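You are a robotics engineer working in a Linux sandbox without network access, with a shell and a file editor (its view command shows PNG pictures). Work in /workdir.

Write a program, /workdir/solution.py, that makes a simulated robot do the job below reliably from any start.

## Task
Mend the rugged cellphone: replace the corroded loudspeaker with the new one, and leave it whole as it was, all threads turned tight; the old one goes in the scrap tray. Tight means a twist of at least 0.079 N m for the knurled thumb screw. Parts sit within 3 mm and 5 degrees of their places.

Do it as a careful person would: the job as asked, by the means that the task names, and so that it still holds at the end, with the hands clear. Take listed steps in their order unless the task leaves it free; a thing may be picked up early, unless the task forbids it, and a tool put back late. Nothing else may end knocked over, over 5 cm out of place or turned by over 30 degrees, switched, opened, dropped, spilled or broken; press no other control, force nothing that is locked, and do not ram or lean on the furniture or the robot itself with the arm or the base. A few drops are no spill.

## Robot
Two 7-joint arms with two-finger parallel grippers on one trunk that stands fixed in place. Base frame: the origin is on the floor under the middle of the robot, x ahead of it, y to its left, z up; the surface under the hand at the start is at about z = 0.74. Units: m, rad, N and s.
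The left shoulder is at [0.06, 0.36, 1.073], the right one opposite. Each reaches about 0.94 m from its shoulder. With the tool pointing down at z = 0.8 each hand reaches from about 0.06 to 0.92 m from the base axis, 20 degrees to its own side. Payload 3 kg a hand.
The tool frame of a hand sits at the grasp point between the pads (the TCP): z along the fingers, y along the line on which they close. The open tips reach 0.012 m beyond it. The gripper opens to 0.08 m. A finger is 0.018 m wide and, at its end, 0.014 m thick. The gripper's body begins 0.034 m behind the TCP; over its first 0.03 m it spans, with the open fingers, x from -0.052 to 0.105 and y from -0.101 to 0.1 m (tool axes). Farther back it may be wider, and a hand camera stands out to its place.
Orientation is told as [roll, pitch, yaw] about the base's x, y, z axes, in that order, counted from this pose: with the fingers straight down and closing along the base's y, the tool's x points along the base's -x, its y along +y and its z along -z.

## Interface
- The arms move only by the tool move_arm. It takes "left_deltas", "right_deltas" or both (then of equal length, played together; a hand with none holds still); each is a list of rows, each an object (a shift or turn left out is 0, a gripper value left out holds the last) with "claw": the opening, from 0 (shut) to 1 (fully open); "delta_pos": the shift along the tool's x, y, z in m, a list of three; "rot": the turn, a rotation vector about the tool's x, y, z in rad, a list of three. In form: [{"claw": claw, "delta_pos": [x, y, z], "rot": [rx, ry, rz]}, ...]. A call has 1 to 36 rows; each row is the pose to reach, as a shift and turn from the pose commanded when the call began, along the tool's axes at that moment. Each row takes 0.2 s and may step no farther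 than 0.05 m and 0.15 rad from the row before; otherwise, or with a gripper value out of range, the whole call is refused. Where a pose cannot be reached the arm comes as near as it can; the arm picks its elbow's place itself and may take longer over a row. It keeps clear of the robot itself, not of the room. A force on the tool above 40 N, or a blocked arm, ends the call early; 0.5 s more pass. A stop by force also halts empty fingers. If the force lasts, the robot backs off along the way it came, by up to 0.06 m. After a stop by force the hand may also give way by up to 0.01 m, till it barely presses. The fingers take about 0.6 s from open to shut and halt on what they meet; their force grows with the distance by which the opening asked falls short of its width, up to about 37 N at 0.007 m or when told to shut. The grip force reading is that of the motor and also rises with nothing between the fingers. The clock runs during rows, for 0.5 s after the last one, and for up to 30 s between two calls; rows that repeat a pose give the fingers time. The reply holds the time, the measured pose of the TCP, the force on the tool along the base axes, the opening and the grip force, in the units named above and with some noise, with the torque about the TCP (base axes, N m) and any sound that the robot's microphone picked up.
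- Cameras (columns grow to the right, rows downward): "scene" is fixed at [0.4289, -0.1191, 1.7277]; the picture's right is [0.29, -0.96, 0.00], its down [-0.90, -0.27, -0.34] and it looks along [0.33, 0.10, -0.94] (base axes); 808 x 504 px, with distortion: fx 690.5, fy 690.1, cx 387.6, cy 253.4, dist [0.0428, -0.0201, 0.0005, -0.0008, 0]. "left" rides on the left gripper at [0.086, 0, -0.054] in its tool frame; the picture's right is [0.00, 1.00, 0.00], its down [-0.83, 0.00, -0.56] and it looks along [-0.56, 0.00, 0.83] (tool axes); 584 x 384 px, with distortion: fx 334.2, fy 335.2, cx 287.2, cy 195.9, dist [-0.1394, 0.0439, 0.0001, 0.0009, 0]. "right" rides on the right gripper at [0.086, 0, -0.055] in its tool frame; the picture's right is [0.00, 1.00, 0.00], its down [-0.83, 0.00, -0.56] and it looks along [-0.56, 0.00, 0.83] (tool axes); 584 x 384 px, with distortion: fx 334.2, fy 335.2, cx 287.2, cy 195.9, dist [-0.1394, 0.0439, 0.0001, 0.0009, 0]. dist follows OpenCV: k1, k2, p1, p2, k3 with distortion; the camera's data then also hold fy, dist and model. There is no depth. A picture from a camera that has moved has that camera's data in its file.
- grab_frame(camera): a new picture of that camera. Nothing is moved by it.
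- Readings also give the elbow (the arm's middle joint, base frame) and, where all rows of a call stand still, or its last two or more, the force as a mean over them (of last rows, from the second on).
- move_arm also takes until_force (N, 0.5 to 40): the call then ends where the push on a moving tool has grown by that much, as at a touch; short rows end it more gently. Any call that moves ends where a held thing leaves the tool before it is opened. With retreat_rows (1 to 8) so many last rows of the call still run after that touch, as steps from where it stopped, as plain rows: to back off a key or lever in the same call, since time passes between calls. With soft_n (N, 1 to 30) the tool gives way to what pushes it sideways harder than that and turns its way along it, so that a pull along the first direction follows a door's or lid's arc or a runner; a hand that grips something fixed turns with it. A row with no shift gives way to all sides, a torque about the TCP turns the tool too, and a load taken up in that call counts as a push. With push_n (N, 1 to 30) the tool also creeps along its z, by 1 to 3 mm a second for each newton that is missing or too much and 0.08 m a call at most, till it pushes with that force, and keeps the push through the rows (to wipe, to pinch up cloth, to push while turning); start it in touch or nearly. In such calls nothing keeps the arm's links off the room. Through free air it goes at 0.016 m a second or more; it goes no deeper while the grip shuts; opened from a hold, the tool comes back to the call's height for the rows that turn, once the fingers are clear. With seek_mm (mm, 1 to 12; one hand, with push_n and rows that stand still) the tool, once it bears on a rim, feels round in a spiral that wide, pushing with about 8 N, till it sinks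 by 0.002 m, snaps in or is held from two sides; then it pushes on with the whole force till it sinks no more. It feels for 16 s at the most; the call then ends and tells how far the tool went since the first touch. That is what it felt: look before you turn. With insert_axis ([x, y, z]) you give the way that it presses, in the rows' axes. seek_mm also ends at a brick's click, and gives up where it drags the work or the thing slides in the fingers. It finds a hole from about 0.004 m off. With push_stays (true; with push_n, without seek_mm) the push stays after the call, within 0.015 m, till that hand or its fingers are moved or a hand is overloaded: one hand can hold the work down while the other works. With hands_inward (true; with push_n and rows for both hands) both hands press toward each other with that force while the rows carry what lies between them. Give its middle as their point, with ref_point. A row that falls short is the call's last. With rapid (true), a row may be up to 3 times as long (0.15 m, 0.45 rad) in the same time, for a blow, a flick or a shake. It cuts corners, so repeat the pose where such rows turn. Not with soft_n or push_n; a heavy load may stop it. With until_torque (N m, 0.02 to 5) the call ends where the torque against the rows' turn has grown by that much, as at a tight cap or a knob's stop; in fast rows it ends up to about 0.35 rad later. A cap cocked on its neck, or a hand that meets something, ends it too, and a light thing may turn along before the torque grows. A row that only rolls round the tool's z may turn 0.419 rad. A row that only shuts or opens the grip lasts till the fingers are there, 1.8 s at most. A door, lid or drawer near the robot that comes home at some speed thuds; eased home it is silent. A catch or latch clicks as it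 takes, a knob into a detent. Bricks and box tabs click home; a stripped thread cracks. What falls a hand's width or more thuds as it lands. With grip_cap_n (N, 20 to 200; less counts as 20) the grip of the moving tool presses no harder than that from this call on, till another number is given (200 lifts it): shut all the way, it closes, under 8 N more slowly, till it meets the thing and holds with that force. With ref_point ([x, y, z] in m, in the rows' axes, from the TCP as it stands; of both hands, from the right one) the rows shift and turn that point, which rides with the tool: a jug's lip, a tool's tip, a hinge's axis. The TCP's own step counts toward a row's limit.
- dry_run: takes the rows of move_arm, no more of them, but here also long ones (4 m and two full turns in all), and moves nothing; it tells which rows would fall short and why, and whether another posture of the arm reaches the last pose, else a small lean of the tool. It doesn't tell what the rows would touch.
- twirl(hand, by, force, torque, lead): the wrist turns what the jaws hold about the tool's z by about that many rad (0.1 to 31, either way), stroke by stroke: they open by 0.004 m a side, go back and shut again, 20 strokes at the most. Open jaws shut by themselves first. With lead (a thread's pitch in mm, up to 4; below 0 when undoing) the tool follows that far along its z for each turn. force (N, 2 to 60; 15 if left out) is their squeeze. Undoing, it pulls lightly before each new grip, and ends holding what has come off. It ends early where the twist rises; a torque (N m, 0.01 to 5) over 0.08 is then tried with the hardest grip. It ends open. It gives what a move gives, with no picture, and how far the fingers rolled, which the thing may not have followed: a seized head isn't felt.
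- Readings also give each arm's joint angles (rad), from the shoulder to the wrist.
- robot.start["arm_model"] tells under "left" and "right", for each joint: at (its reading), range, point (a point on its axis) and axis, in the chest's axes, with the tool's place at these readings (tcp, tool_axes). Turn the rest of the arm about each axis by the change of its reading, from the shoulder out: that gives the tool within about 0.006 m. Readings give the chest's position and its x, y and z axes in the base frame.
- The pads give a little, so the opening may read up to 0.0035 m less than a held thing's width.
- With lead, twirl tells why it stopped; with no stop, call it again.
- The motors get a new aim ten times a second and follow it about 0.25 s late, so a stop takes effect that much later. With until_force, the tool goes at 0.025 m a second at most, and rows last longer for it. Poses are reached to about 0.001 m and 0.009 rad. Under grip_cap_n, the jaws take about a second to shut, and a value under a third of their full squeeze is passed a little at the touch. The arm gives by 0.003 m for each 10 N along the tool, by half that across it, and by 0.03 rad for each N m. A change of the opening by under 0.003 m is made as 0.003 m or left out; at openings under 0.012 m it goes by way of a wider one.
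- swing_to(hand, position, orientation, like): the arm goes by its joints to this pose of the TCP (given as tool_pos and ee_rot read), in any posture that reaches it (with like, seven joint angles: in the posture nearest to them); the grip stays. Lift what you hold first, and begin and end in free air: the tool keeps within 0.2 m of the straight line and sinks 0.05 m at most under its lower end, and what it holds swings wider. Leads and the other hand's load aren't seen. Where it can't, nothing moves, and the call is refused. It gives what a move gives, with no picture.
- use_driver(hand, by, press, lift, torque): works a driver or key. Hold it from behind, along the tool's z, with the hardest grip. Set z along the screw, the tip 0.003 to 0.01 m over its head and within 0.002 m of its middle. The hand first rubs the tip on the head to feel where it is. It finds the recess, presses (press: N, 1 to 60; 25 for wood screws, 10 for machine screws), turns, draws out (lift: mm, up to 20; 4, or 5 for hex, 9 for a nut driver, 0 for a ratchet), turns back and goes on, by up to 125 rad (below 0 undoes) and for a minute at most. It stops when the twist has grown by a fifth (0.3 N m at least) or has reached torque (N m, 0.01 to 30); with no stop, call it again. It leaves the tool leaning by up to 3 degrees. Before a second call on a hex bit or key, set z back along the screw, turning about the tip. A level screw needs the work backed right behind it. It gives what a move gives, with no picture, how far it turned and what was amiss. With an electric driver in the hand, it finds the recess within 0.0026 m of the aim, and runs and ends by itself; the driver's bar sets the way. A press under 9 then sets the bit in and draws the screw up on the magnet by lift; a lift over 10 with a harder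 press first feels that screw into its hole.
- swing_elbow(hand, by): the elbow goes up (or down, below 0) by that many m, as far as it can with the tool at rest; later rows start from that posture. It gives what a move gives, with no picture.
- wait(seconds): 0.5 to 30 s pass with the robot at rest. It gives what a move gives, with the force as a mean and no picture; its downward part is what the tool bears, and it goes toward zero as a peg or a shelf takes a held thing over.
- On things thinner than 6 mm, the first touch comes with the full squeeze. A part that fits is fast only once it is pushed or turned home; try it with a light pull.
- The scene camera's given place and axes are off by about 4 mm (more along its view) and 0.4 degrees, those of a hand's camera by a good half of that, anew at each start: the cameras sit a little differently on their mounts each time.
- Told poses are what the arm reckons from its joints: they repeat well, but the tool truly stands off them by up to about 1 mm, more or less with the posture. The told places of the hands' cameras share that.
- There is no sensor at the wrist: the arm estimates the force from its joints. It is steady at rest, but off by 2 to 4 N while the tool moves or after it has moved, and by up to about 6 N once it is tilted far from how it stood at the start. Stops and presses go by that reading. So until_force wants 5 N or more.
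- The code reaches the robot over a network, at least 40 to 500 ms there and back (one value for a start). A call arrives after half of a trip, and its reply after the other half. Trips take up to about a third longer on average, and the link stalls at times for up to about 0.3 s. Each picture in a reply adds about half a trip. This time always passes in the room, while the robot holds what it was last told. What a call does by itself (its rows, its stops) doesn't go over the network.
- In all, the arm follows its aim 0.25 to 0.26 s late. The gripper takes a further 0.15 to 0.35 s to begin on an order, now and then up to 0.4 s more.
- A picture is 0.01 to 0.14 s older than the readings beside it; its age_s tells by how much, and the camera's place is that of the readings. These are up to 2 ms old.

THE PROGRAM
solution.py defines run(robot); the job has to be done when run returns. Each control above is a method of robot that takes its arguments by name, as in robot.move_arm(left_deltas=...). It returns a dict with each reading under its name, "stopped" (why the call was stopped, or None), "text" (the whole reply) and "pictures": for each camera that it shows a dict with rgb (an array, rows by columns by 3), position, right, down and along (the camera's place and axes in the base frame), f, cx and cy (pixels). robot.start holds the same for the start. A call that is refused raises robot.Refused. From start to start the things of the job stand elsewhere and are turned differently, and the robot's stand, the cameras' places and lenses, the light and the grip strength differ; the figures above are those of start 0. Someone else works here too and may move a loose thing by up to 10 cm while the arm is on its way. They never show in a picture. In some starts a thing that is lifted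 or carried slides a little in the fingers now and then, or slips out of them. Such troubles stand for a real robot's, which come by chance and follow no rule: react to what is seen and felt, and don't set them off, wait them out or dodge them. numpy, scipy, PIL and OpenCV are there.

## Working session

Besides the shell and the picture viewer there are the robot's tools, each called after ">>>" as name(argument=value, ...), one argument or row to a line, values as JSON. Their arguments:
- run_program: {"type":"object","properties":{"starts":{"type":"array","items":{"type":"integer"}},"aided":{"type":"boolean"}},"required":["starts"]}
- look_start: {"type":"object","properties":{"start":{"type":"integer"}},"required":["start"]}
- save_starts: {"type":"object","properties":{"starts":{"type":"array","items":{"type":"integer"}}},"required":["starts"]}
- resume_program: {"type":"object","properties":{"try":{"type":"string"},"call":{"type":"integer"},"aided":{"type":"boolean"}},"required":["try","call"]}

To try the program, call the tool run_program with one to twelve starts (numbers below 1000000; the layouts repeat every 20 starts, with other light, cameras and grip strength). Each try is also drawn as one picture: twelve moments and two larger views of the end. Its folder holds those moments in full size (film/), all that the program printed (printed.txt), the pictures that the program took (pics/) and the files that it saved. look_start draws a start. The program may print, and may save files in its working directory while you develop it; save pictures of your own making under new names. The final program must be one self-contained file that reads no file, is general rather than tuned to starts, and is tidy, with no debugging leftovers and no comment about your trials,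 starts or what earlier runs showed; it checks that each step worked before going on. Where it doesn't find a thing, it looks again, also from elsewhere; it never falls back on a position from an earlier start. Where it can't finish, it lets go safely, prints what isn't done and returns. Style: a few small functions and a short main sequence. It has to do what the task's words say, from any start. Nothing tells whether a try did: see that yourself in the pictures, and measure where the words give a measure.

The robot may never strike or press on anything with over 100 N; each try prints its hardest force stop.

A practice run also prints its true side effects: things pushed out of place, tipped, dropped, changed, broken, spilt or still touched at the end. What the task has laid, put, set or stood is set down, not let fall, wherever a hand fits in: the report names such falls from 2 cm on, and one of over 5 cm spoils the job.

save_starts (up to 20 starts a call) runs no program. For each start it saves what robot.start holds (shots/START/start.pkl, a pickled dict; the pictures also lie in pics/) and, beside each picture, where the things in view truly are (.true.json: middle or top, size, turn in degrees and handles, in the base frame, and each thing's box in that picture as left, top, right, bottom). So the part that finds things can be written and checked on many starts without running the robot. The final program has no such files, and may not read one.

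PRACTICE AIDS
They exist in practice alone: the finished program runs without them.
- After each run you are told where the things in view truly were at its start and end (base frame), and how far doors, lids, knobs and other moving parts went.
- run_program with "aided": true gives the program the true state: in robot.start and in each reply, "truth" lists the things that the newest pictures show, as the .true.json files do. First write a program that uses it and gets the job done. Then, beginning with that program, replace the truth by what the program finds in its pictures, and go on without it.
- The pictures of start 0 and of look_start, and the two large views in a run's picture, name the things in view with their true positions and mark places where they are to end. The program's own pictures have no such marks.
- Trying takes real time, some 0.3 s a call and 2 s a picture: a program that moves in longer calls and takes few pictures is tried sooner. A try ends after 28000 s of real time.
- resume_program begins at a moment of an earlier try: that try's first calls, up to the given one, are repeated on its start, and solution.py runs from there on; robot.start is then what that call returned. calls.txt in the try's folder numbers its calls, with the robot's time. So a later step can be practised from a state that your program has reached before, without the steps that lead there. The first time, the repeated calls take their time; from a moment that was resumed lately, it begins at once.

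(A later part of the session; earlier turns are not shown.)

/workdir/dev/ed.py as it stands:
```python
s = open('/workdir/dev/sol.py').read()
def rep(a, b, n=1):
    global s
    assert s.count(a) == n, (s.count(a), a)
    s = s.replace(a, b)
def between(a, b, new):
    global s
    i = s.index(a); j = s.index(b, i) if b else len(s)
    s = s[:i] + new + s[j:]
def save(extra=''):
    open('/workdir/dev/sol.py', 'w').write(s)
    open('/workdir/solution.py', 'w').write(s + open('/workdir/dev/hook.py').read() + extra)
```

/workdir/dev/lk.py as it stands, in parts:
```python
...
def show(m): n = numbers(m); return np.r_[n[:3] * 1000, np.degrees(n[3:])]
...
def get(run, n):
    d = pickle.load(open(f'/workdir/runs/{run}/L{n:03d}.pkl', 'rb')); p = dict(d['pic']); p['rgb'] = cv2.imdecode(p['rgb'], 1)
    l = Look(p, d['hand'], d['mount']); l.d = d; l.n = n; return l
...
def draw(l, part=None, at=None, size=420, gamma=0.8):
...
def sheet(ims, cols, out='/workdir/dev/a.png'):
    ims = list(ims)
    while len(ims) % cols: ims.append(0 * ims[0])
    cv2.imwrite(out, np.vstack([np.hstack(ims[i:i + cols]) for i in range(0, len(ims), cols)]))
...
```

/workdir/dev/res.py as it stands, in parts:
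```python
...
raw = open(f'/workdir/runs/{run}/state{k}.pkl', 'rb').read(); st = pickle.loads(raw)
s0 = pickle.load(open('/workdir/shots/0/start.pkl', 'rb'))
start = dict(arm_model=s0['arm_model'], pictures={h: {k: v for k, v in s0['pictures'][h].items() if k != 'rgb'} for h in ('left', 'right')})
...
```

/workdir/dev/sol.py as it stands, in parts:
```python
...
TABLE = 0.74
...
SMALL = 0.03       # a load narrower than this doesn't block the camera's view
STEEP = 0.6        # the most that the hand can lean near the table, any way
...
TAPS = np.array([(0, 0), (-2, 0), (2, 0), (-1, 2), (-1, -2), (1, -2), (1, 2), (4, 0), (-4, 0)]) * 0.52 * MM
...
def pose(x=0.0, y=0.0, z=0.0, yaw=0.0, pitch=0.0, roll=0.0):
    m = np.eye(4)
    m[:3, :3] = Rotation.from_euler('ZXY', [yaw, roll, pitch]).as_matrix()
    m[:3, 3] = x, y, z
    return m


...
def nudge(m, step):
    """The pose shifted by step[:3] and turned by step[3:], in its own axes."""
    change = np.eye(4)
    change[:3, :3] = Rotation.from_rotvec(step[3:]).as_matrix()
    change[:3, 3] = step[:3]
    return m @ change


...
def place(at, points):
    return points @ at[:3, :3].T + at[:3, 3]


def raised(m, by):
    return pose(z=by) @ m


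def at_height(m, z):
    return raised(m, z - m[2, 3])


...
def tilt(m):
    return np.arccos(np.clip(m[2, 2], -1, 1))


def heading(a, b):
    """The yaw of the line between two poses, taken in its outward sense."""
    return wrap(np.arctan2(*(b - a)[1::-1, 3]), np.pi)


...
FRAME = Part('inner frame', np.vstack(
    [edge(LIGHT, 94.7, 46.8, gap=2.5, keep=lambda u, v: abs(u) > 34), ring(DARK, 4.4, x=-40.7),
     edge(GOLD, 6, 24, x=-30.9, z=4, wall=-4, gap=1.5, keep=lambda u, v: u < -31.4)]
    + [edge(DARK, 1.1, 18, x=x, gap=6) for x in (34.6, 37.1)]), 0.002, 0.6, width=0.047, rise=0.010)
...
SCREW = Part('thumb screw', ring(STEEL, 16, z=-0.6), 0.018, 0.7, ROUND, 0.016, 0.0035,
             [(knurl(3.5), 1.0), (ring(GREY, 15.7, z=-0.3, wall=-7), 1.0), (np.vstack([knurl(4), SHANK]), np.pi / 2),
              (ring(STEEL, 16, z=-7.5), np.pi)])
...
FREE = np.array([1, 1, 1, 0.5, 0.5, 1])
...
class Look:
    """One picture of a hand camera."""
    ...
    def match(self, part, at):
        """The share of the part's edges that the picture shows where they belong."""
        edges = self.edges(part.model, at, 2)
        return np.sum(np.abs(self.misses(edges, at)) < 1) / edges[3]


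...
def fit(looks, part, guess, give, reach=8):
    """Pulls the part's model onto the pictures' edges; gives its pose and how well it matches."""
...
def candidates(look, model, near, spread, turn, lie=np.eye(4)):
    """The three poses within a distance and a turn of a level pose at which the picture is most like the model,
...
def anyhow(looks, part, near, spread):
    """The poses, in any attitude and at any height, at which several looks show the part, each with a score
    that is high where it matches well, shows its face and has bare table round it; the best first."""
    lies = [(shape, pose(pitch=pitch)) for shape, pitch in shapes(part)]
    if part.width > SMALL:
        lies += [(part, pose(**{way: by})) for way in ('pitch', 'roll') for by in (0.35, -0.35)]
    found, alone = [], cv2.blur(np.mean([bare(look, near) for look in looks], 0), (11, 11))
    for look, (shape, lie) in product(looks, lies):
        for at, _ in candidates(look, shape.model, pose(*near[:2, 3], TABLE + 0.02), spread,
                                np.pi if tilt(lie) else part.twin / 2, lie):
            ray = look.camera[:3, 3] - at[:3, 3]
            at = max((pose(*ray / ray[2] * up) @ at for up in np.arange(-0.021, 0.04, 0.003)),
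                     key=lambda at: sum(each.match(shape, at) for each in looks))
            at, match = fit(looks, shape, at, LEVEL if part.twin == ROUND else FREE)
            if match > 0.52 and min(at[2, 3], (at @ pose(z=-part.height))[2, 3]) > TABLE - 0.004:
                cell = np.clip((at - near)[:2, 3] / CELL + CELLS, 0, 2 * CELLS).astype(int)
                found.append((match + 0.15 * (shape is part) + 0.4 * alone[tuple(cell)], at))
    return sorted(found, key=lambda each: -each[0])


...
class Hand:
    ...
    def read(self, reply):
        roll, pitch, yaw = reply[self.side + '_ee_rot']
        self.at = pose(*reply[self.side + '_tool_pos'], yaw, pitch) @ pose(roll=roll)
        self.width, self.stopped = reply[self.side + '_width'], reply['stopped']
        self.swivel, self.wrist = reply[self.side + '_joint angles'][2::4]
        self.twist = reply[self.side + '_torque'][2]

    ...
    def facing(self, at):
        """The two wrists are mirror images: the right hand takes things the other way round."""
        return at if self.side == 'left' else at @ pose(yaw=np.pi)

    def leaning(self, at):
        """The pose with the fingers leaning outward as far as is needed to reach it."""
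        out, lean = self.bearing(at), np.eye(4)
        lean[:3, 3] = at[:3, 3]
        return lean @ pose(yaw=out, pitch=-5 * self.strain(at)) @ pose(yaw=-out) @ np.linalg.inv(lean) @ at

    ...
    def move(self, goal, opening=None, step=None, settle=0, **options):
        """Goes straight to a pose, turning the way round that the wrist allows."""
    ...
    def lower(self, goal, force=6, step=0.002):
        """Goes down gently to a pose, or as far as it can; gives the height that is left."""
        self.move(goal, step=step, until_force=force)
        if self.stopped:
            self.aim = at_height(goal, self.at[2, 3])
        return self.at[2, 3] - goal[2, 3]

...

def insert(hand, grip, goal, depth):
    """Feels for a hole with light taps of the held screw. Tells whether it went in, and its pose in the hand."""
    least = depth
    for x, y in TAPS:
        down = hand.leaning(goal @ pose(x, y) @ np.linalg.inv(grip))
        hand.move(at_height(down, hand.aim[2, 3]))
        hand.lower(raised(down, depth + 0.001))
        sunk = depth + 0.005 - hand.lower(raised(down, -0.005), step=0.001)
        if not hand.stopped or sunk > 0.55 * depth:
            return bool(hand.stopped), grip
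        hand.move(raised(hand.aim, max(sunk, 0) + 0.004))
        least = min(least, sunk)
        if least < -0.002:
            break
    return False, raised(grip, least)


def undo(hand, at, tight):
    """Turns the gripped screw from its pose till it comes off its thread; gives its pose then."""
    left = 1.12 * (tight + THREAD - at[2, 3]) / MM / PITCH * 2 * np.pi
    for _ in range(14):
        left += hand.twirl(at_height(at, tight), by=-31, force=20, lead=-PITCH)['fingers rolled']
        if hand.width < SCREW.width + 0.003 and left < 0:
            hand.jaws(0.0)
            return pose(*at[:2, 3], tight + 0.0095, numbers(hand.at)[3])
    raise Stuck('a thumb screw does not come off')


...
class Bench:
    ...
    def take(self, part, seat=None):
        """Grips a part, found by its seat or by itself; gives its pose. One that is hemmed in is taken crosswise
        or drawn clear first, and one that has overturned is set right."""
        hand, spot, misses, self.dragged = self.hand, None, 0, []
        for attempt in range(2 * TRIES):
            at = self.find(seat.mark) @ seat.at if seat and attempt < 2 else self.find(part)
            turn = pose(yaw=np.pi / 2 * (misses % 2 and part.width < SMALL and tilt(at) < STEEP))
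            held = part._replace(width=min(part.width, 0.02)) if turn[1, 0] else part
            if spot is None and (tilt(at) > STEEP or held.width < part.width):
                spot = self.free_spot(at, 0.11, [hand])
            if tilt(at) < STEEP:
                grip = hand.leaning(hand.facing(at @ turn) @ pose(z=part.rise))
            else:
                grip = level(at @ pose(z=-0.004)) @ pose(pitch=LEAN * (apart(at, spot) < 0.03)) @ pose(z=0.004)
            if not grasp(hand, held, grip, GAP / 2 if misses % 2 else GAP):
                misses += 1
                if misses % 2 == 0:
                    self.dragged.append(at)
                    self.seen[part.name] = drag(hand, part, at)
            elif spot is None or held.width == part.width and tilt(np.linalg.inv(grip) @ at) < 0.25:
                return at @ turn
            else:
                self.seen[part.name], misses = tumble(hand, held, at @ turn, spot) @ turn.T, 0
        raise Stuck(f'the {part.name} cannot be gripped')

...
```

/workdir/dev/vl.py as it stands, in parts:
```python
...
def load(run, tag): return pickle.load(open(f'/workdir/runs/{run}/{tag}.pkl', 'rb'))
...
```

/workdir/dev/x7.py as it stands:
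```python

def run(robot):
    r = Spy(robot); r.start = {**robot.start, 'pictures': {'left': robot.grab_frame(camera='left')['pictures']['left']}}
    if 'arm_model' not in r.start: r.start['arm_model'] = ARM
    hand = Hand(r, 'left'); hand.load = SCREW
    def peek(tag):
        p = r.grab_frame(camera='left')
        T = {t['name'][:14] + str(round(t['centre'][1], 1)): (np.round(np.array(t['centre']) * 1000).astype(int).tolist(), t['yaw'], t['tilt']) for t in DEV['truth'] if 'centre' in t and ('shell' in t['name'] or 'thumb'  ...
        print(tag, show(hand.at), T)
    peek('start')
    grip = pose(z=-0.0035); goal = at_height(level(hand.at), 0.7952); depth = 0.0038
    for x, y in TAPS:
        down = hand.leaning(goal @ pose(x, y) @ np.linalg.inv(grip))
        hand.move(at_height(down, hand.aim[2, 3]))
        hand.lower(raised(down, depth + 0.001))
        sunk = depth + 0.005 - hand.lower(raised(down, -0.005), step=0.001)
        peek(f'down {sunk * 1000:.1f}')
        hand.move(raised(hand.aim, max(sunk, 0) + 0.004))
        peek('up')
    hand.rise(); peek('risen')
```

```bash
cd /workdir/dev; cat > t17.py <<'EOF'
from lk import *
import glob
R=[]
for d in sorted(glob.glob('../runs/035_*')+glob.glob('../runs/04[35]_*')):
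    run=d.split('/')[-1]
    for f in sorted(glob.glob(d+'/L*.pkl')):
        x=pickle.load(open(f,'rb'))
        if not x['load'] or 'screw' not in x['load']: continue
        l=get(run,int(f[-7:-4])); T=[t for t in x['truth'] if 'thumb screw' in t['name'] and 'centre' in t]
        if not T: continue
        t=min(T,key=lambda t:np.linalg.norm(np.array(t['centre'])-l.hand[:3,3]))
        c=place(np.linalg.inv(l.hand),np.array(t['centre'])+[0,0,0.009])*1000
        if np.linalg.norm(c)>12: continue
        out=[]
        for give in (np.array([0.005,0.001,0.005,0.005,0.02,1e-5]), np.array([0.001,0.001,0.005,1e-5,1e-5,1e-5]), np.array([0.0002,0.001,0.005,1e-5,1e-5,1e-5])):
            F=[fit([l],SCREW,l.hand@pose(z=-z),give,8) for z in (0,0.0035,0.007)]
            at,m=max(F,key=lambda e:e[1]); g=show(np.linalg.inv(l.hand)@at); out+=[g[0]-c[0],g[2]-c[2],m]
        R.append(np.r_[c[0],c[2],out])
        if abs(out[4])>1.2 or out[5]<0.8: print(run,l.n,R[-1])
R=np.array(R); print(len(R)); print(R.mean(0)); print(R.std(0)); print(np.median(R,0)); print(np.percentile(R,[2,98],0))
EOF
OMP_NUM_THREADS=1 python3 t17.py; grep -h "twirl" ../runs/045_start115/log.txt | tail -6 | cut -c1-600
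```

```text
035_start80 25 [ 0.11  1.40  6.57 -4.39  0.58  0.25 -8.82  0.50 -0.11 -1.43  0.42]
035_start80 32 [ 0.10  0.30  8.18 -5.42  0.58  0.08 -1.50  0.46 -0.09 -1.39  0.46]
035_start80 92 [ 1.10 -3.50  2.65 -4.00  0.46 -1.08 -0.47  0.38 -1.09 -1.24  0.38]
035_start80 103 [-0.01 -4.10  5.79 -2.63  0.38  0.04 -0.17  0.33  0.01 -0.10  0.33]
035_start81 25 [ 0.20 -1.80  1.92 -2.66  0.42  0.01 -1.15  0.46 -0.19 -0.97  0.46]
035_start81 32 [ 0.20 -1.00  1.43 -0.10  0.38 -0.22  1.13  0.38 -0.21  1.14  0.38]
035_start81 100 [ 1.00 -2.70  1.48 -2.51  0.38 -1.00 -0.56  0.33 -1.01 -0.53  0.38]
035_start81 111 [-0.20 -3.30  8.03 -5.21  0.46  0.25 -0.04  0.46  0.21 -0.06  0.50]
035_start82 25 [ 0.10  0.40  0.01 -0.30  0.71 -0.58  0.02  0.62 -0.13 -0.26  0.75]
035_start82 26 [ 0.60  0.30  0.07 -0.53  0.54 -0.79  0.03  0.54 -0.61 -0.10  0.54]
035_start82 27 [ 0.40 -0.30  0.06  0.22  0.62 -0.70  0.69  0.67 -0.41  0.51  0.62]
035_start82 28 [-0.20 -0.20  1.45 -0.34  0.67 -0.13  0.67  0.71  0.17  0.45  0.71]
035_start82 29 [-0.10  0.00  8.73 -4.39  0.79  0.09  0.31  0.58  0.10  0.30  0.58]
035_start82 30 [ 0.60  0.40  0.47 -0.80  0.67 -0.74 -0.03  0.62 -0.60 -0.10  0.62]
035_start82 31 [ 0.60  0.40  7.92 -4.72  0.88 -0.69 -0.05  0.62 -0.61 -0.09  0.67]
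035_start82 51 [ 4.31 -2.08  1.94 -1.11  0.67 -4.27  2.41  0.46 -4.30  2.42  0.46]
035_start82 58 [ 0.00 -0.70  7.55 -4.94  0.83 -0.49 -0.47  0.67 -0.02 -0.80  0.67]
035_start82 118 [ 0.59 -3.20  6.85 -4.59  0.79 -0.84  0.07  0.58 -0.60 -0.09  0.58]
035_start82 129 [-0.41 -3.40  4.06 -2.66  0.62  0.63 -0.33  0.75  0.42 -0.18  0.75]
035_start83 25 [ 1.10  0.10  2.43 -3.61  0.42 -0.89 -1.13  0.42 -1.11 -1.03  0.46]
035_start83 32 [ 0.10  1.40  1.93 -3.07  0.42  0.18 -1.82  0.42 -0.09 -1.60  0.38]
035_start83 93 [ 0.50 -3.50  1.69 -3.28  0.38 -0.42 -1.64  0.38 -0.50 -1.65  0.33]
035_start83 104 [ 0.48 -3.40  3.47 -2.52  0.38 -0.35  0.49  0.38 -0.48  0.62  0.38]
035_start84 25 [-0.10 -1.20  7.73 -4.56  0.71 -0.13 -0.42  0.54  0.10 -0.56  0.54]
035_start84 32 [ 1.09 -1.40  7.64 -5.18  0.75 -1.27 -0.21  0.58 -1.10 -0.32  0.75]
035_start84 93 [-0.39 -3.20  8.64 -6.02  0.75  0.05 -0.92  0.71  0.37 -1.16  0.71]
035_start84 104 [-0.09 -3.60  6.93 -5.09  0.83  0.23 -0.90  0.62  0.10 -0.78  0.58]
035_start85 25 [ 0.30  0.70  8.81 -5.38  0.83 -0.71 -0.10  0.67 -0.32 -0.37  0.62]
035_start85 32 [-0.40 -0.80  0.25  0.11  0.71  0.08  0.22  0.71  0.39 -0.02  0.75]
035_start85 98 [-1.49 -3.40  1.98 -1.05  0.71  1.39 -0.65  0.71  1.48 -0.71  0.71]
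035_start85 109 [-0.10 -3.30  8.16 -4.38  0.75  0.12  0.25  0.62  0.10  0.26  0.62]
035_start86 25 [-0.60 -1.00  1.62 -1.31  0.54  0.64 -0.63  0.58  0.60 -0.59  0.58]
035_start86 32 [-0.01  0.10  8.63 -5.37  0.54  0.13 -0.83  0.50  0.01 -0.75  0.54]
035_start86 93 [-0.70 -3.90  8.40 -5.19  0.83  0.31 -0.23  0.67  0.68 -0.50  0.67]
035_start86 104 [ 0.19 -3.30  7.76 -5.08  0.79 -0.66  0.03  0.79 -0.21 -0.31  0.75]
035_start87 25 [-0.70 -2.00  2.67 -2.41  0.38  0.71 -0.91  0.38  0.70 -0.90  0.38]
035_start87 32 [ 0.40 -1.80  1.97 -1.67  0.33 -0.37  0.15  0.46 -0.39  0.14  0.46]
035_start87 92 [-0.70 -3.10  4.91 -3.21  0.58  1.21 -0.49  0.50  0.72 -0.22  0.42]
035_start87 103 [-0.88 -3.40  3.28 -2.72  0.42  0.96 -0.90  0.42  0.89 -0.83  0.46]
035_start88 25 [ 0.20 -1.60  2.10 -1.79  0.71 -0.13 -0.30  0.67 -0.20 -0.26  0.67]
035_start88 32 [ 0.40 -0.70  8.46 -4.52  0.83 -0.56  0.53  0.62 -0.41  0.45  0.62]
035_start88 93 [ 0.01 -3.20  7.61 -4.87  0.75 -0.44 -0.23  0.50 -0.02 -0.54  0.46]
035_start88 104 [ 0.31 -3.40  2.38 -2.60  0.46 -0.25 -0.67  0.46 -0.32 -0.70  0.50]
035_start89 25 [ 0.20  0.30  2.77 -3.30  0.50 -0.03 -1.40  0.38 -0.20 -1.29  0.38]
035_start89 32 [ 0.01 -0.30  2.41 -2.66  0.42  0.19 -1.10  0.42  0.00 -0.96  0.38]
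035_start89 92 [ 1.20 -3.70  7.00 -5.53  0.50 -1.22 -1.13  0.42 -1.21 -1.14  0.42]
035_start89 103 [-0.72 -2.90 -1.03  2.69  0.38  0.79 -0.20  0.38  0.72 -0.10  0.38]
035_start90 25 [-1.10  0.30  3.55 -2.51  0.42  1.08 -0.69  0.42  1.10 -0.71  0.46]
035_start90 32 [ 0.00 -0.80  1.05 -0.16  0.38 -0.13  0.34  0.46 -0.01  0.37  0.42]
035_start90 104 [-0.19 -3.20  7.37 -5.39  0.50  0.37 -1.54  0.33  0.19 -0.67  0.33]
035_start90 115 [ 0.02 -3.21  7.30 -5.12  0.46  0.18 -1.25  0.38 -0.02 -0.76  0.38]
035_start91 25 [-0.70 -0.30  2.32 -2.07  0.38  0.89 -1.01  0.42  0.70 -0.89  0.42]
035_start91 32 [-0.30 -1.50  3.03 -2.28  0.38  0.30 -0.28  0.38  0.30 -0.24  0.38]
035_start91 98 [ 0.20 -3.90  5.85 -4.09  0.38 -0.13 -1.19  0.38 -0.19 -1.14  0.38]
035_start91 109 [ 0.10 -3.90  2.93 -2.85  0.38 -0.06 -0.47  0.38 -0.10 -0.41  0.38]
043_start100 25 [ 0.20 -0.00  4.72 -2.09  0.38 -0.15 -0.32  0.38 -0.19 -0.29  0.38]
043_start100 32 [-0.21  1.20  5.64 -3.46  0.42  0.07 -0.90  0.33  0.20 -0.74  0.29]
043_start100 108 [-0.90 -3.90  6.65 -3.77  0.42  0.67  0.48  0.38  0.91 -0.86  0.29]
043_start100 119 [-1.11 -3.60  5.60 -3.47  0.42  1.27 -0.10  0.42  1.11  0.03  0.42]
043_start100 120 [-0.69 -6.60  5.63 -3.64  0.42  0.89  6.89  0.33  0.69  7.28  0.33]
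043_start100 121 [-1.13 -6.59  4.52 -4.13  0.54  1.37 -1.58  0.33  1.13 -1.35  0.29]
043_start100 122 [-0.89 -6.00  6.81 -5.13  0.50  0.93 -0.26  0.33  0.89 -0.17  0.29]
043_start101 25 [ 1.10 -0.10  0.82 -1.36  0.38 -0.96 -0.05  0.42 -1.10  0.04  0.42]
043_start101 32 [-0.50 -0.00  2.25 -2.39  0.42  0.64 -1.18  0.50  0.50 -1.09  0.42]
043_start101 93 [ 0.51 -3.50  6.89 -5.14  0.46 -0.28 -1.23  0.50 -0.50 -1.05  0.46]
043_start101 104 [-0.39 -3.30  2.54 -2.95  0.46  0.51 -1.40  0.42  0.39 -1.31  0.46]
043_start102 25 [ 1.00 -0.00  8.19 -4.98  0.58 -0.87  0.33  0.46 -0.99  0.42  0.46]
043_start102 73 [ 4.50 -3.20  1.61 -1.35  0.58 -4.45  2.34  0.62 -4.50  2.37  0.62]
043_start102 80 [-0.40 -0.40  5.63 -3.07  0.38  0.26 -7.49  0.38  0.39 -0.79  0.38]
043_start102 151 [ 0.31 -3.60  8.34 -6.00  0.75 -0.39 -0.15  0.58 -0.31 -0.22  0.58]
043_start102 162 [ 0.20 -3.40  7.27 -5.03  0.62 -0.09 -0.05  0.58 -0.19  0.05  0.58]
043_start102 163 [-0.71 -6.00  8.83 -5.96  0.50  0.70  8.04  0.33  0.71  8.01  0.38]
043_start102 164 [-0.71 -6.30  4.21 -3.39  0.46  1.25 -1.15  0.42  0.72 -0.68  0.33]
043_start102 165 [ 0.10 -6.20  7.37 -5.19  0.54  0.11 -0.76  0.42 -0.10 -0.55  0.42]
043_start103 25 [  0.80   0.20   0.96  -1.72   0.33  -0.67 -10.12   0.38  -0.80 -10.12   0.38]
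043_start103 32 [ 0.20 -0.60  2.95 -2.75  0.42  0.09 -0.57  0.38 -0.19 -0.31  0.38]
043_start103 93 [-0.10 -3.40  3.30 -3.35  0.46  0.42 -1.02  0.46  0.10 -0.77  0.42]
043_start103 104 [ 0.09 -3.10  3.73 -3.86  0.46 -0.03 -0.74  0.42 -0.09 -0.72  0.42]
043_start104 25 [-0.20 -0.70  3.22 -2.64  0.46  0.31 -0.48  0.42  0.19 -0.40  0.46]
043_start104 32 [ 0.31  1.00  1.89 -2.46  0.38  0.03 -1.15  0.33 -0.30 -0.90  0.38]
043_start104 100 [ 0.50 -3.60  2.00 -2.59  0.46 -0.36 -0.16  0.50 -0.49 -0.31  0.38]
043_start104 111 [ 0.01 -3.60  6.19 -4.57  0.42 -0.05 -1.27  0.46 -0.01 -1.33  0.46]
043_start105 25 [ 0.40 -0.30  1.86 -2.09  0.46 -0.21 -0.54  0.50 -0.38 -0.45  0.54]
043_start105 32 [-0.21  1.80  1.55 -1.77  0.38  0.17 -0.76  0.38  0.21 -0.71  0.46]
043_start105 93 [ 0.70 -3.70  0.78 -1.09  0.58 -0.75  0.09  0.54 -0.70  0.04  0.58]
043_start105 104 [-0.10 -3.40  2.34 -2.50  0.50  0.23 -0.88  0.50  0.10 -0.79  0.50]
043_start106 25 [ 0.10  0.20  1.61 -1.72  0.38 -0.06 -0.57  0.29 -0.10 -0.54  0.29]
043_start106 32 [-0.20 -0.10  1.98 -2.23  0.42  0.22 -1.01  0.42  0.19 -0.95  0.42]
043_start106 92 [ 0.80 -3.50  5.71 -4.08  0.50 -0.77 -1.12  0.42 -0.80 -1.10  0.42]
043_start106 103 [-0.90 -2.90  3.69 -2.64  0.42  1.27 -1.01  0.46  0.92 -0.76  0.46]
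043_start107 25 [-0.20 -0.30  2.12 -1.79  0.46  0.33 -0.51  0.46  0.20 -0.42  0.42]
043_start107 32 [ 0.30 -0.70  2.26 -2.87  0.42 -0.15 -1.10  0.42 -0.29 -1.00  0.42]
043_start107 93 [-0.31 -4.00  2.60 -1.59  0.46  0.41  0.12  0.42  0.31  0.24  0.46]
043_start107 104 [ 0.51 -3.40  1.27 -2.74  0.54 -0.56 -1.31  0.46 -0.51 -1.35  0.46]
043_start108 25 [ 0.90 -0.20  4.24 -2.03  0.33 -0.92 -0.08  0.42 -0.90 -0.08  0.42]
043_start108 32 [ 0.30 -0.40  3.81 -1.54  0.38 -0.42 -0.30  0.50 -0.30 -0.38  0.50]
043_start108 93 [ 0.20 -3.70  7.12 -4.30  0.42 -0.09 -0.34  0.38 -0.20 -0.16  0.38]
043_start108 104 [ 0.31 -3.70  2.69 -2.65  0.42 -0.31 -0.24  0.46 -0.31 -0.25  0.33]
043_start109 25 [ 1.30  0.70  0.22 -1.67  0.33 -1.38 -0.53  0.38 -1.30 -0.53  0.38]
043_start109 32 [-0.50 -1.10  8.14 -5.27  0.54  0.47 -1.20  0.38  0.49 -1.17  0.38]
043_start109 98 [-0.29 -3.40  8.32 -5.38  0.46  0.25 -0.78  0.33  0.29 -0.98  0.33]
043_start109 109 [ 0.21 -2.80  0.54 -2.28  0.42 -0.23 -1.75  0.33 -0.21 -1.77  0.33]
045_start114 25 [ 0.50 -0.80  4.78 -2.82  0.42 -0.54 -0.89  0.54 -0.51 -0.90  0.38]
045_start114 32 [-0.60 -1.10  8.39 -5.12  0.46  0.60  0.32  0.38  0.60 -1.17  0.42]
045_start114 100 [ 0.63 -3.60  4.67 -2.76  0.46 -0.53  0.70  0.29 -0.63  0.65  0.29]
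045_start114 111 [-0.69 -3.70  6.80 -3.99  0.42  0.58 -1.32  0.38  0.69 -1.40  0.42]
045_start115 25 [ 0.62 -3.40  2.48 -3.13  0.42 -0.47 -0.81  0.38 -0.62 -0.69  0.42]
045_start115 32 [ 0.51 -1.40  6.99 -3.95  0.42 -0.29 -0.09  0.38 -0.51  0.24  0.38]
045_start115 112 [ 3.81 -1.99  0.47 -0.19  0.46 -3.78  2.87  0.33 -3.80  2.91  0.29]
045_start115 123 [-0.60 -3.50  4.63 -3.11  0.46  1.00 -0.38  0.42  0.61  0.05  0.46]
045_start118 25 [-0.40 -0.30  3.05 -2.40  0.42  0.50 -0.57  0.46  0.41 -0.51  0.42]
045_start118 32 [-0.50 -1.00  2.58 -2.48  0.42  0.55 -1.03  0.46  0.51 -1.00  0.46]
045_start118 106 [-0.29 -3.80  3.13 -2.53  0.42  0.24 -0.32  0.42  0.29 -0.36  0.42]
045_start118 117 [-0.41 -3.70  2.32 -1.40  0.46  0.33  0.15  0.46  0.40  0.11  0.46]
114
[ 0.13 -2.05  4.21 -3.09  0.51 -0.10 -0.51  0.46 -0.13 -0.38  0.46]
[0.87 1.92 2.72 1.64 0.14 0.90 1.89 0.11 0.87 1.58 0.12]
[ 0.10 -2.39  3.39 -2.84  0.46 -0.01 -0.48  0.42 -0.09 -0.53  0.42]
[[-1.11 -6.27  0.06 -5.85  0.33 -3.16 -6.01  0.33 -3.15 -1.64  0.29]
 [ 3.15  1.35  8.71  0.06  0.83  1.27  2.75  0.71  1.11  2.78  0.75]]
 446  1412.9     twirl l 0 {'by': 31, 'force': 15, 'lead': 0.8, 'torque': 0.1} [657.2 265.2 794.7 129.6  -0.3  -0.8] J [ -29   44   39  -44 -193] F [-2.0 -0.5 -2.8] Tz 0.09 w 0.0252 g 0.1  ['fingers rolled: 19.722', 'strokes: 7']
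 449  1476.9     twirl l 0 {'by': 31, 'force': 15, 'lead': 0.8, 'torque': 0.1} [657.7 264.5 795.3 129.2  -0.2   0.2] J [ -31   45   41  -45 -193] F [-1.6  0.7 -2.2] Tz 0.1 w 0.0252 g 0.1  ['fingers rolled: 15.708', 'strokes: 6']
 452  1505.3     twirl l 0 {'by': 31, 'force': 15, 'lead': 0.8, 'torque': 0.1} [ 657.9  265.1  797.6 -146.8    0.3   -0.2] J [ -19   39   28  -30 -118] F [-0.1 -1.5 -4.0] Tz 0.14 w 0.0248 g 0.0 STOP ['fingers rolled: 2.182', 'strokes: 3', 'stopped: the twist at the wrist rose to the torque asked for']
 542  1741.2     twirl l 0 {'by': 31, 'force': 15, 'lead': 0.8, 'torque': 0.1} [657.8 154.7 795.4 119.7   0.2  -0.4] J [ -21   49   42  -47 -193] F [ 0.8 -1.1 -3.3] Tz 0.1 w 0.0252 g 0.0  ['fingers rolled: 19.897', 'strokes: 7']
 545  1808.3     twirl l 0 {'by': 31, 'force': 15, 'lead': 0.8, 'torque': 0.1} [658.3 154.6 794.6 119.4  -0.7   0.1] J [ -20   50   43  -46 -194] F [-2.2 -1.0 -2.8] Tz 0.02 w 0.0252 g 0.0  ['fingers rolled: 15.708', 'strokes: 6']
 548  1834.7     twirl l 0 {'by': 31, 'force': 15, 'lead': 0.8, 'torque': 0.1} [ 658.2  155.0  797.3 -122.0    0.3    0.0] J [ -3  41  23 -25 -87] F [-1.9 -0.8 -3.2] Tz 0.1 w 0.0248 g 0.0 STOP ['fingers rolled: 1.937', 'strokes: 3', 'stopped: the twist at the wrist rose to the torque asked for']
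```

```bash
cd /workdir/dev; python3 - <<'EOF'
import pickle,sys
from ed import *
st=pickle.load(open('/workdir/shots/0/start.pkl','rb'))
x=open('x7.py').read()
x=x[:x.index('    for x, y in TAPS')]+'''    down = goal @ np.linalg.inv(grip)
    for turn in (0.0, 0.1, 0.25, 0.5, 1.0, 0.0):
        hand.move(at_height(down, hand.aim[2, 3]))
        hand.lower(raised(down, depth + 0.001)); hand.lower(raised(down, -0.005), step=0.001)
        peek('down')
        hand.move(hand.aim @ pose(yaw=turn)); hand.move(raised(hand.aim, 0.004)); peek(f'up {turn}')
'''
save(f"\nARM = {st['arm_model']!r}\n"+x)
EOF
```

```text
(no output)
```

>>> resume_program(
  try="044_start114",
  call=414,
  aided=true,
)

```text
start 114: the program ran to its end; ended at 1200 s after 44 calls; force stops 0; side effects: rugged screw is still touched; picture: runs/047_start114/film.png
truly, at the start (base frame, m): new loudspeaker middle [0.753, -0.029, 0.755], turned -109.0 degrees; yellow rear shell middle [0.608, 0.06, 0.771], turned -90.0 degrees; knurled thumb screw middle [0.608, 0.115, 0.782], turned -90.0 degrees; knurled thumb screw middle [0.608, 0.005, 0.782], turned -90.0 degrees; scrap tray top [0.56, -0.104, 0.744], turned -170.0 degrees; scrap tray middle [0.56, -0.104, 0.751], turned -170.0 degrees; rugged cellphone middle [0.608, 0.06, 0.766], turned -90.0 degrees; screw stand middle [0.688, 0.26, 0.746], turned -90.0 degrees; spare part rest middle [0.753, -0.029, 0.746], turned -109.0 degrees; leaflet middle [0.934, 0.002, 0.873], turned -84.0 degrees
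truly, at the end (base frame, m): yellow rear shell middle [0.608, 0.06, 0.773], turned -90.0 degrees; knurled thumb screw middle [0.608, 0.115, 0.784], turned -151.0 degrees; knurled thumb screw middle [0.608, 0.005, 0.789], turned -147.0 degrees; corroded loudspeaker middle [0.559, -0.101, 0.747], turned -80.0 degrees; scrap tray top [0.56, -0.104, 0.744], turned -170.0 degrees; rugged cellphone middle [0.608, 0.06, 0.768], turned -90.0 degrees; scrap tray middle [0.56, -0.104, 0.751], turned -170.0 degrees; spare part rest middle [0.753, -0.029, 0.746], turned -109.0 degrees; screw stand middle [0.688, 0.26, 0.746], turned -90.0 degrees; leaflet middle [0.934, 0.002, 0.873], turned -84.0 degrees; module board middle [0.603, -0.725, 0.746], turned -90.0 degrees
start [608.1   5.8 811.5  -0.3   0.0   0.2] {'yellow rear sh0.1': ([608, 60, 771], -91.0, 0), 'knurled thumb 0.0': ([608, 6, 799], -81.0, 2)}
down [608.3   5.2 799.2  -0.3   0.2  -0.2] {'yellow rear sh0.1': ([608, 60, 771], -90.0, 0), 'knurled thumb 0.0': ([608, 5, 787], -81.0, 0)}
up 0.0 [608.0   5.2 802.5  -0.3   0.2  -0.5] {'yellow rear sh0.1': ([608, 60, 774], -90.0, 1), 'knurled thumb 0.0': ([608, 5, 790], -81.0, 0)}
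down [608.3   5.1 799.0  -0.3   0.2  -0.2] {'yellow rear sh0.1': ([608, 60, 771], -90.0, 0), 'knurled thumb 0.0': ([608, 5, 787], -81.0, 0)}
up 0.1 [608.0   5.7 801.4   5.0   0.2  -0.4] {'yellow rear sh0.1': ([608, 61, 773], -90.0, 1), 'knurled thumb 0.0': ([608, 6, 789], -79.0, 1)}
down [608.4   5.1 798.9  -0.6  -0.1  -0.2] {'yellow rear sh0.1': ([608, 60, 771], -90.0, 0), 'knurled thumb 0.0': ([608, 5, 787], -84.0, 0)}
up 0.25 [608.2   5.6 802.2  13.5   0.0  -0.5] {'yellow rear sh0.1': ([608, 60, 774], -90.0, 1), 'knurled thumb 0.0': ([608, 5, 790], -79.0, 1)}
down [608.2   5.1 799.2  -0.3  -0.2  -0.3] {'yellow rear sh0.1': ([608, 60, 771], -90.0, 0), 'knurled thumb 0.0': ([608, 5, 787], -93.0, 0)}
up 0.5 [607.9   5.6 803.1  28.0  -0.1  -0.4] {'yellow rear sh0.1': ([608, 60, 771], -90.0, 0), 'knurled thumb 0.0': ([608, 6, 791], -64.0, 0)}
down [608.3   5.2 799.3  -0.6  -0.2  -0.1] {'yellow rear sh0.1': ([608, 60, 771], -90.0, 0), 'knurled thumb 0.0': ([608, 5, 787], -93.0, 0)}
up 1.0 [608.3   6.0 802.4  56.7   0.5  -0.4] {'yellow rear sh0.1': ([608, 60, 773], -90.0, 1), 'knurled thumb 0.0': ([608, 5, 790], -90.0, 1)}
down [608.3   5.2 798.6  -0.5   0.2  -0.2] {'yellow rear sh0.1': ([608, 60, 771], -90.0, 0), 'knurled thumb 0.0': ([608, 5, 786], -147.0, 0)}
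up 0.0 [607.7   5.5 801.7  -0.5   0.2  -0.5] {'yellow rear sh0.1': ([608, 60, 773], -90.0, 1), 'knurled thumb 0.0': ([608, 5, 789], -147.0, 1)}
```

```bash
cd /workdir/dev; cat > t18.py <<'EOF'
from lk import *
S=[('043_start100',119),('043_start100',120),('043_start100',121),('043_start100',122),('043_start102',162),('043_start102',163),('043_start102',73),('045_start115',112),('035_start80',25),('035_start80',92),('035_start82',118),('035_start83',93),('035_start87',92),('043_start103',25),('043_start105',93),('043_start109',109),('045_start114',100),('035_start89',103)]
ims=[]
for r,n in S:
    l=get(r,n); im=l.lens['rgb'][265:365,237:337,::-1]; im=cv2.resize(im,None,fx=2.3,fy=2.3,interpolation=cv2.INTER_CUBIC); cv2.putText(im,f'{r[-3:]} {n}',(2,12),0,0.4,(255,0,255),1); ims.append(im)
sheet(ims,6)
EOF
python3 t18.py
```

```text
(no output)
```

View /workdir/dev/a.png

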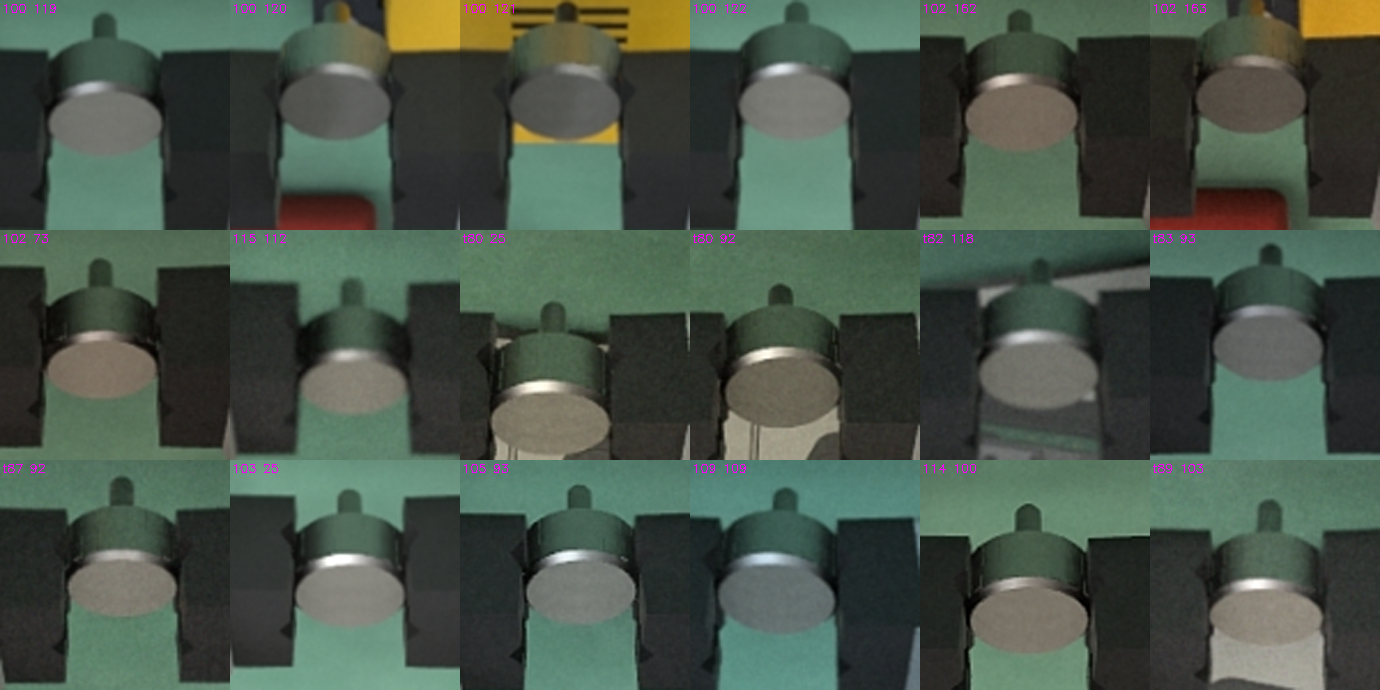

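```bash
cd /workdir/dev; cat > e15.py <<'EOF'
from ed import *
between("def insert(", "def undo(", '''def tap(hand, grip, goal, depth):
    """Lowers the held screw lightly toward its goal; gives how far it sinks, were that in a hole of this depth."""
    down = hand.leaning(goal @ np.linalg.inv(grip))
    hand.move(at_height(hand.aim, max(hand.aim[2, 3], down[2, 3] + depth) + 0.004))
    hand.move(at_height(down, hand.aim[2, 3]))
    hand.lower(raised(down, depth + 0.001))
    return depth + 0.005 - hand.lower(raised(down, -0.005), step=0.001)


def insert(hand, grip, goal, depth):
    """Feels for a hole with the held screw; tells whether it went in, and gives its pose in the hand.
    The screw may have slid by as much as a shallow hole is deep, so there the rim is felt first."""
    rim = tap(hand, grip, goal @ pose(y=0.004), depth) if depth < 0.005 else 0.0
    for x, y in TAPS:
        if abs(rim) > 0.0015:
            break
        sunk = tap(hand, grip, goal @ pose(x, y), depth)
        if not hand.stopped or sunk - rim > 0.5 * depth:
            return bool(hand.stopped), grip
        rim = min(rim, sunk)
    return False, raised(grip, rim)


''')
rep("""        lies += [(part, pose(**{way: by})) for way in ('pitch', 'roll') for by in (0.35, -0.35)]
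""", """        lies += [(part, pose(**{way: by})) for way in ('pitch', 'roll') for by in (0.35, -0.35, 0.8, -0.8)]
""")
rep('''def heading(a, b):''', '''def eased(m, most):
    """The pose turned toward level till it tilts by no more than that."""
    axis = np.cross(m[2, :3], (0, 0, 1))
    return nudge(m, np.r_[0, 0, 0, axis / (np.linalg.norm(axis) + 1e-9) * min(0.0, most - tilt(m))])


def heading(a, b):''')
rep("""            if tilt(at) < STEEP:
                grip = hand.leaning(hand.facing(at @ turn) @ pose(z=part.rise))
""", """            if tilt(at) < STEEP or part.width > SMALL:
                grip = hand.leaning(eased(hand.facing(at @ turn) @ pose(z=part.rise), STEEP))
""")
save()
EOF
python3 e15.py; cat > t19.py <<'EOF'
from lk import *
import json, time
for m in (pose(yaw=1,pitch=0.9), pose(yaw=-2,pitch=-0.5,roll=0.7), pose(pitch=0.2)): print(show(m), show(eased(m,0.6)), tilt(eased(m,0.6)))
s0=pickle.load(open('/workdir/shots/0/start.pkl','rb'))
def cam(p):
    c=np.eye(4); c[:3]=np.transpose([p[k] for k in ('right','down','along','position')]); return c
def unaided(run, n, ref):
    d=ref; p=json.load(open(f'/workdir/runs/{run}/pics/{n:03d}_left.json')); p['rgb']=cv2.imread(f'/workdir/runs/{run}/pics/{n:03d}_left.png')[:,:,::-1]
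    told=np.linalg.inv(d['hand'])@cam(d['pic']); l=Look(p,cam(p)@np.linalg.inv(told),d['mount']); l.n=n; return l
if __name__=='__main__':
  ref=pickle.load(open('/workdir/runs/045_start118/L040.pkl','rb'))
  for ns,sp in (((201,203,205),0.1),((208,210,212),0.16),((214,216,218),0.28)):
    looks=[unaided('044_start118',n,ref) for n in ns]; t=time.time()
    r=anyhow(looks,FRAME,pose(0.708,0.25),sp); print(time.time()-t,[(round(q,2),show(a)) for q,a in r[:3]])
    if r and sp==0.1: sheet([draw(l,FRAME,r[0][1]) for l in looks],3)
EOF
OMP_NUM_THREADS=1 python3 t19.py
```

```text
[ 0.00  0.00  0.00 57.30 51.57  0.00] [ 0.00  0.00  0.00 57.30 34.38  0.00] 0.6000000003829817
[   0.00    0.00    0.00 -114.59  -28.65   40.11] [   0.00    0.00    0.00 -120.30  -18.70   29.39] 0.6000000003169627
[ 0.00  0.00  0.00 -0.00 11.46  0.00] [ 0.00  0.00  0.00 -0.00 11.46  0.00] 0.19999999999999946
16.651588916778564 []
24.060380697250366 [(np.float64(0.67), array([710.60, 226.83, 769.89,  87.14,  46.40,  -3.26]))]
30.513356924057007 [(np.float64(0.83), array([708.77, 229.43, 772.32,  88.64,  41.81,  -0.22])), (np.float64(0.81), array([709.12, 229.22, 771.85,  88.55,  42.13,  -0.43])), (np.float64(0.71), array([710.00, 227.86, 770.87,  86.25,  45.43,  -0.78]))]
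```

```bash
cd /workdir/dev; cat > t20.py <<'EOF'
from t19 import *
ref=pickle.load(open('/workdir/runs/045_start118/L040.pkl','rb'))
looks=[unaided('044_start118',n,ref) for n in (201,203,205,208,210,212)]
at=pose(0.70877,0.22943,0.77232,*np.radians([88.64,41.81,-0.22]))
for L in (looks[:3],looks[3:]):
    a,m=fit(L,FRAME,at,FREE); print(show(a),m,[round(l.match(FRAME,a),2) for l in L])
    for l in L:
        for g,_ in candidates(l,FRAME.model,pose(0.708,0.25,TABLE+0.02),0.1,np.pi,pose(pitch=0.8)): print(l.n,show(g))
sheet([draw(l,FRAME,a) for l in looks],3)
EOF
OMP_NUM_THREADS=1 python3 t20.py | tail -20
```

```text
[707.18 229.85 773.37  89.14  41.19  -0.21] 0.8050314465408807 [np.float64(0.78), np.float64(0.82), np.float64(0.81)]
201 [719.88 181.08 760.00  84.13  45.84   0.00]
201 [712.75 154.94 760.00 -45.00  45.84   0.00]
201 [717.51 226.24 760.00  88.04  45.84   0.00]
203 [722.26 219.11 760.00  84.13  45.84   0.00]
203 [636.71 152.56 760.00  -5.87  45.84   0.00]
203 [724.64 192.96 760.00 -84.13  45.84   0.00]
205 [717.51 211.98 760.00  88.04  45.84   0.00]
205 [636.71 157.32 760.00  -1.96  45.84   0.00]
205 [667.60 159.69 760.00 162.39  45.84   0.00]
[707.47 229.68 773.48  89.03  40.99   0.08] 0.7704402515723271 [np.float64(0.75), np.float64(0.76), np.float64(0.8)]
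208 [715.13 228.61 760.00  88.04  45.84   0.00]
208 [719.88 181.08 760.00  84.13  45.84   0.00]
208 [636.71 150.19 760.00   5.87  45.84   0.00]
210 [719.88 221.48 760.00  84.13  45.84   0.00]
210 [636.71 154.94 760.00  -1.96  45.84   0.00]
210 [610.56 159.69 760.00 -99.78  45.84   0.00]
212 [717.51 216.73 760.00  88.04  45.84   0.00]
212 [636.71 152.56 760.00 -13.70  45.84   0.00]
212 [669.98 157.32 760.00 166.30  45.84   0.00]
```

View /workdir/dev/a.png

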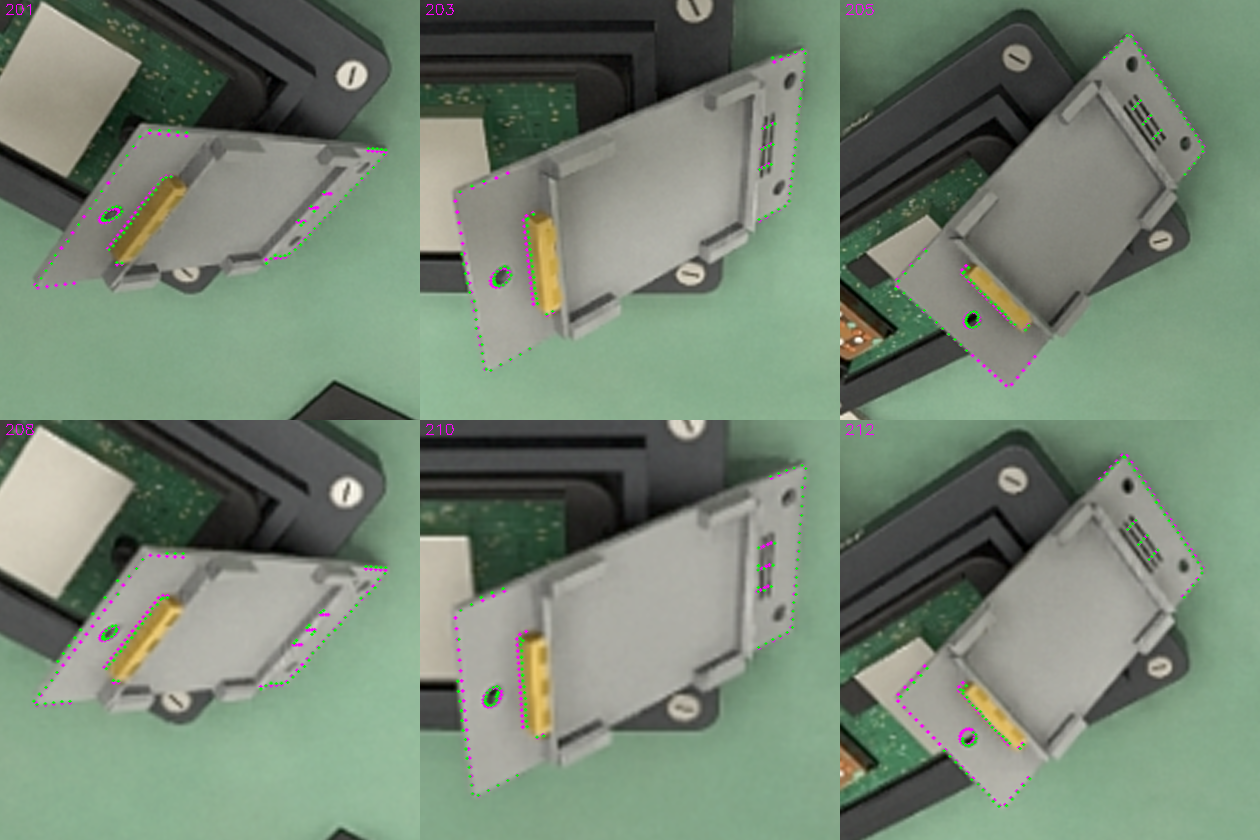

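```bash
cd /workdir/dev; cat > t21.py <<'EOF'
from t19 import *
ref=pickle.load(open('/workdir/runs/045_start118/L040.pkl','rb'))
looks=[unaided('044_start118',n,ref) for n in (201,203,205,208,210,212)]
for L,sp in ((looks[:3],0.1),(looks[3:],0.16)):
    for l in L:
      for pit in (0.8,0.65):
        for at,_ in candidates(l,FRAME.model,pose(0.708,0.25,TABLE+0.02),sp,np.pi,pose(pitch=pit)):
            if abs(at[1,3]-0.222)>0.015: continue
            ray = l.camera[:3, 3] - at[:3, 3]
            at = max((pose(*ray / ray[2] * up) @ at for up in np.arange(-0.021, 0.04, 0.003)), key=lambda at: sum(each.match(FRAME, at) for each in L))
            a,m=fit(L,FRAME,at,FREE); b,m2=fit(L,FRAME,a,FREE); c,m3=fit(L,FRAME,at,FREE,16); d,m4=fit(L,FRAME,c,FREE)
            print(l.n,pit,show(at),np.round([m,m2,m3,m4],2))
EOF
OMP_NUM_THREADS=1 python3 t21.py | tail -20
```

```text
[ 0.00  0.00  0.00 57.30 51.57  0.00] [ 0.00  0.00  0.00 57.30 34.38  0.00] 0.6000000003829817
[   0.00    0.00    0.00 -114.59  -28.65   40.11] [   0.00    0.00    0.00 -120.30  -18.70   29.39] 0.6000000003169627
[ 0.00  0.00  0.00 -0.00 11.46  0.00] [ 0.00  0.00  0.00 -0.00 11.46  0.00] 0.19999999999999946
201 0.8 [721.21 228.23 754.00  88.04  45.84   0.00] [0.27 0.24 0.27 0.81]
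201 0.65 [710.10 228.85 772.00  91.96  37.24   0.00] [0.81 0.81 0.81 0.81]
203 0.8 [703.96 221.34 784.00  84.13  45.84   0.00] [0.17 0.22 0.25 0.26]
203 0.65 [736.51 223.09 748.00  84.13  37.24   0.00] [0.16 0.18 0.24 0.28]
205 0.8 [726.71 204.33 745.00  88.04  45.84   0.00] [0.23 0.24 0.19 0.21]
205 0.65 [710.84 224.75 781.00  84.13  37.24   0.00] [0.18 0.22 0.23 0.31]
208 0.8 [709.98 225.49 769.00  88.04  45.84   0.00] [0.52 0.52 0.55 0.77]
208 0.65 [708.26 231.21 772.00  91.96  37.24   0.00] [0.76 0.76 0.75 0.75]
210 0.8 [700.87 222.90 787.00  84.13  45.84   0.00] [0.26 0.26 0.34 0.52]
210 0.65 [709.32 226.72 775.00  91.96  37.24   0.00] [0.75 0.76 0.69 0.76]
212 0.8 [729.60 207.49 739.00  88.04  45.84   0.00] [0.23 0.25 0.25 0.25]
212 0.65 [709.33 224.65 778.00  91.96  37.24   0.00] [0.25 0.24 0.59 0.76]
```

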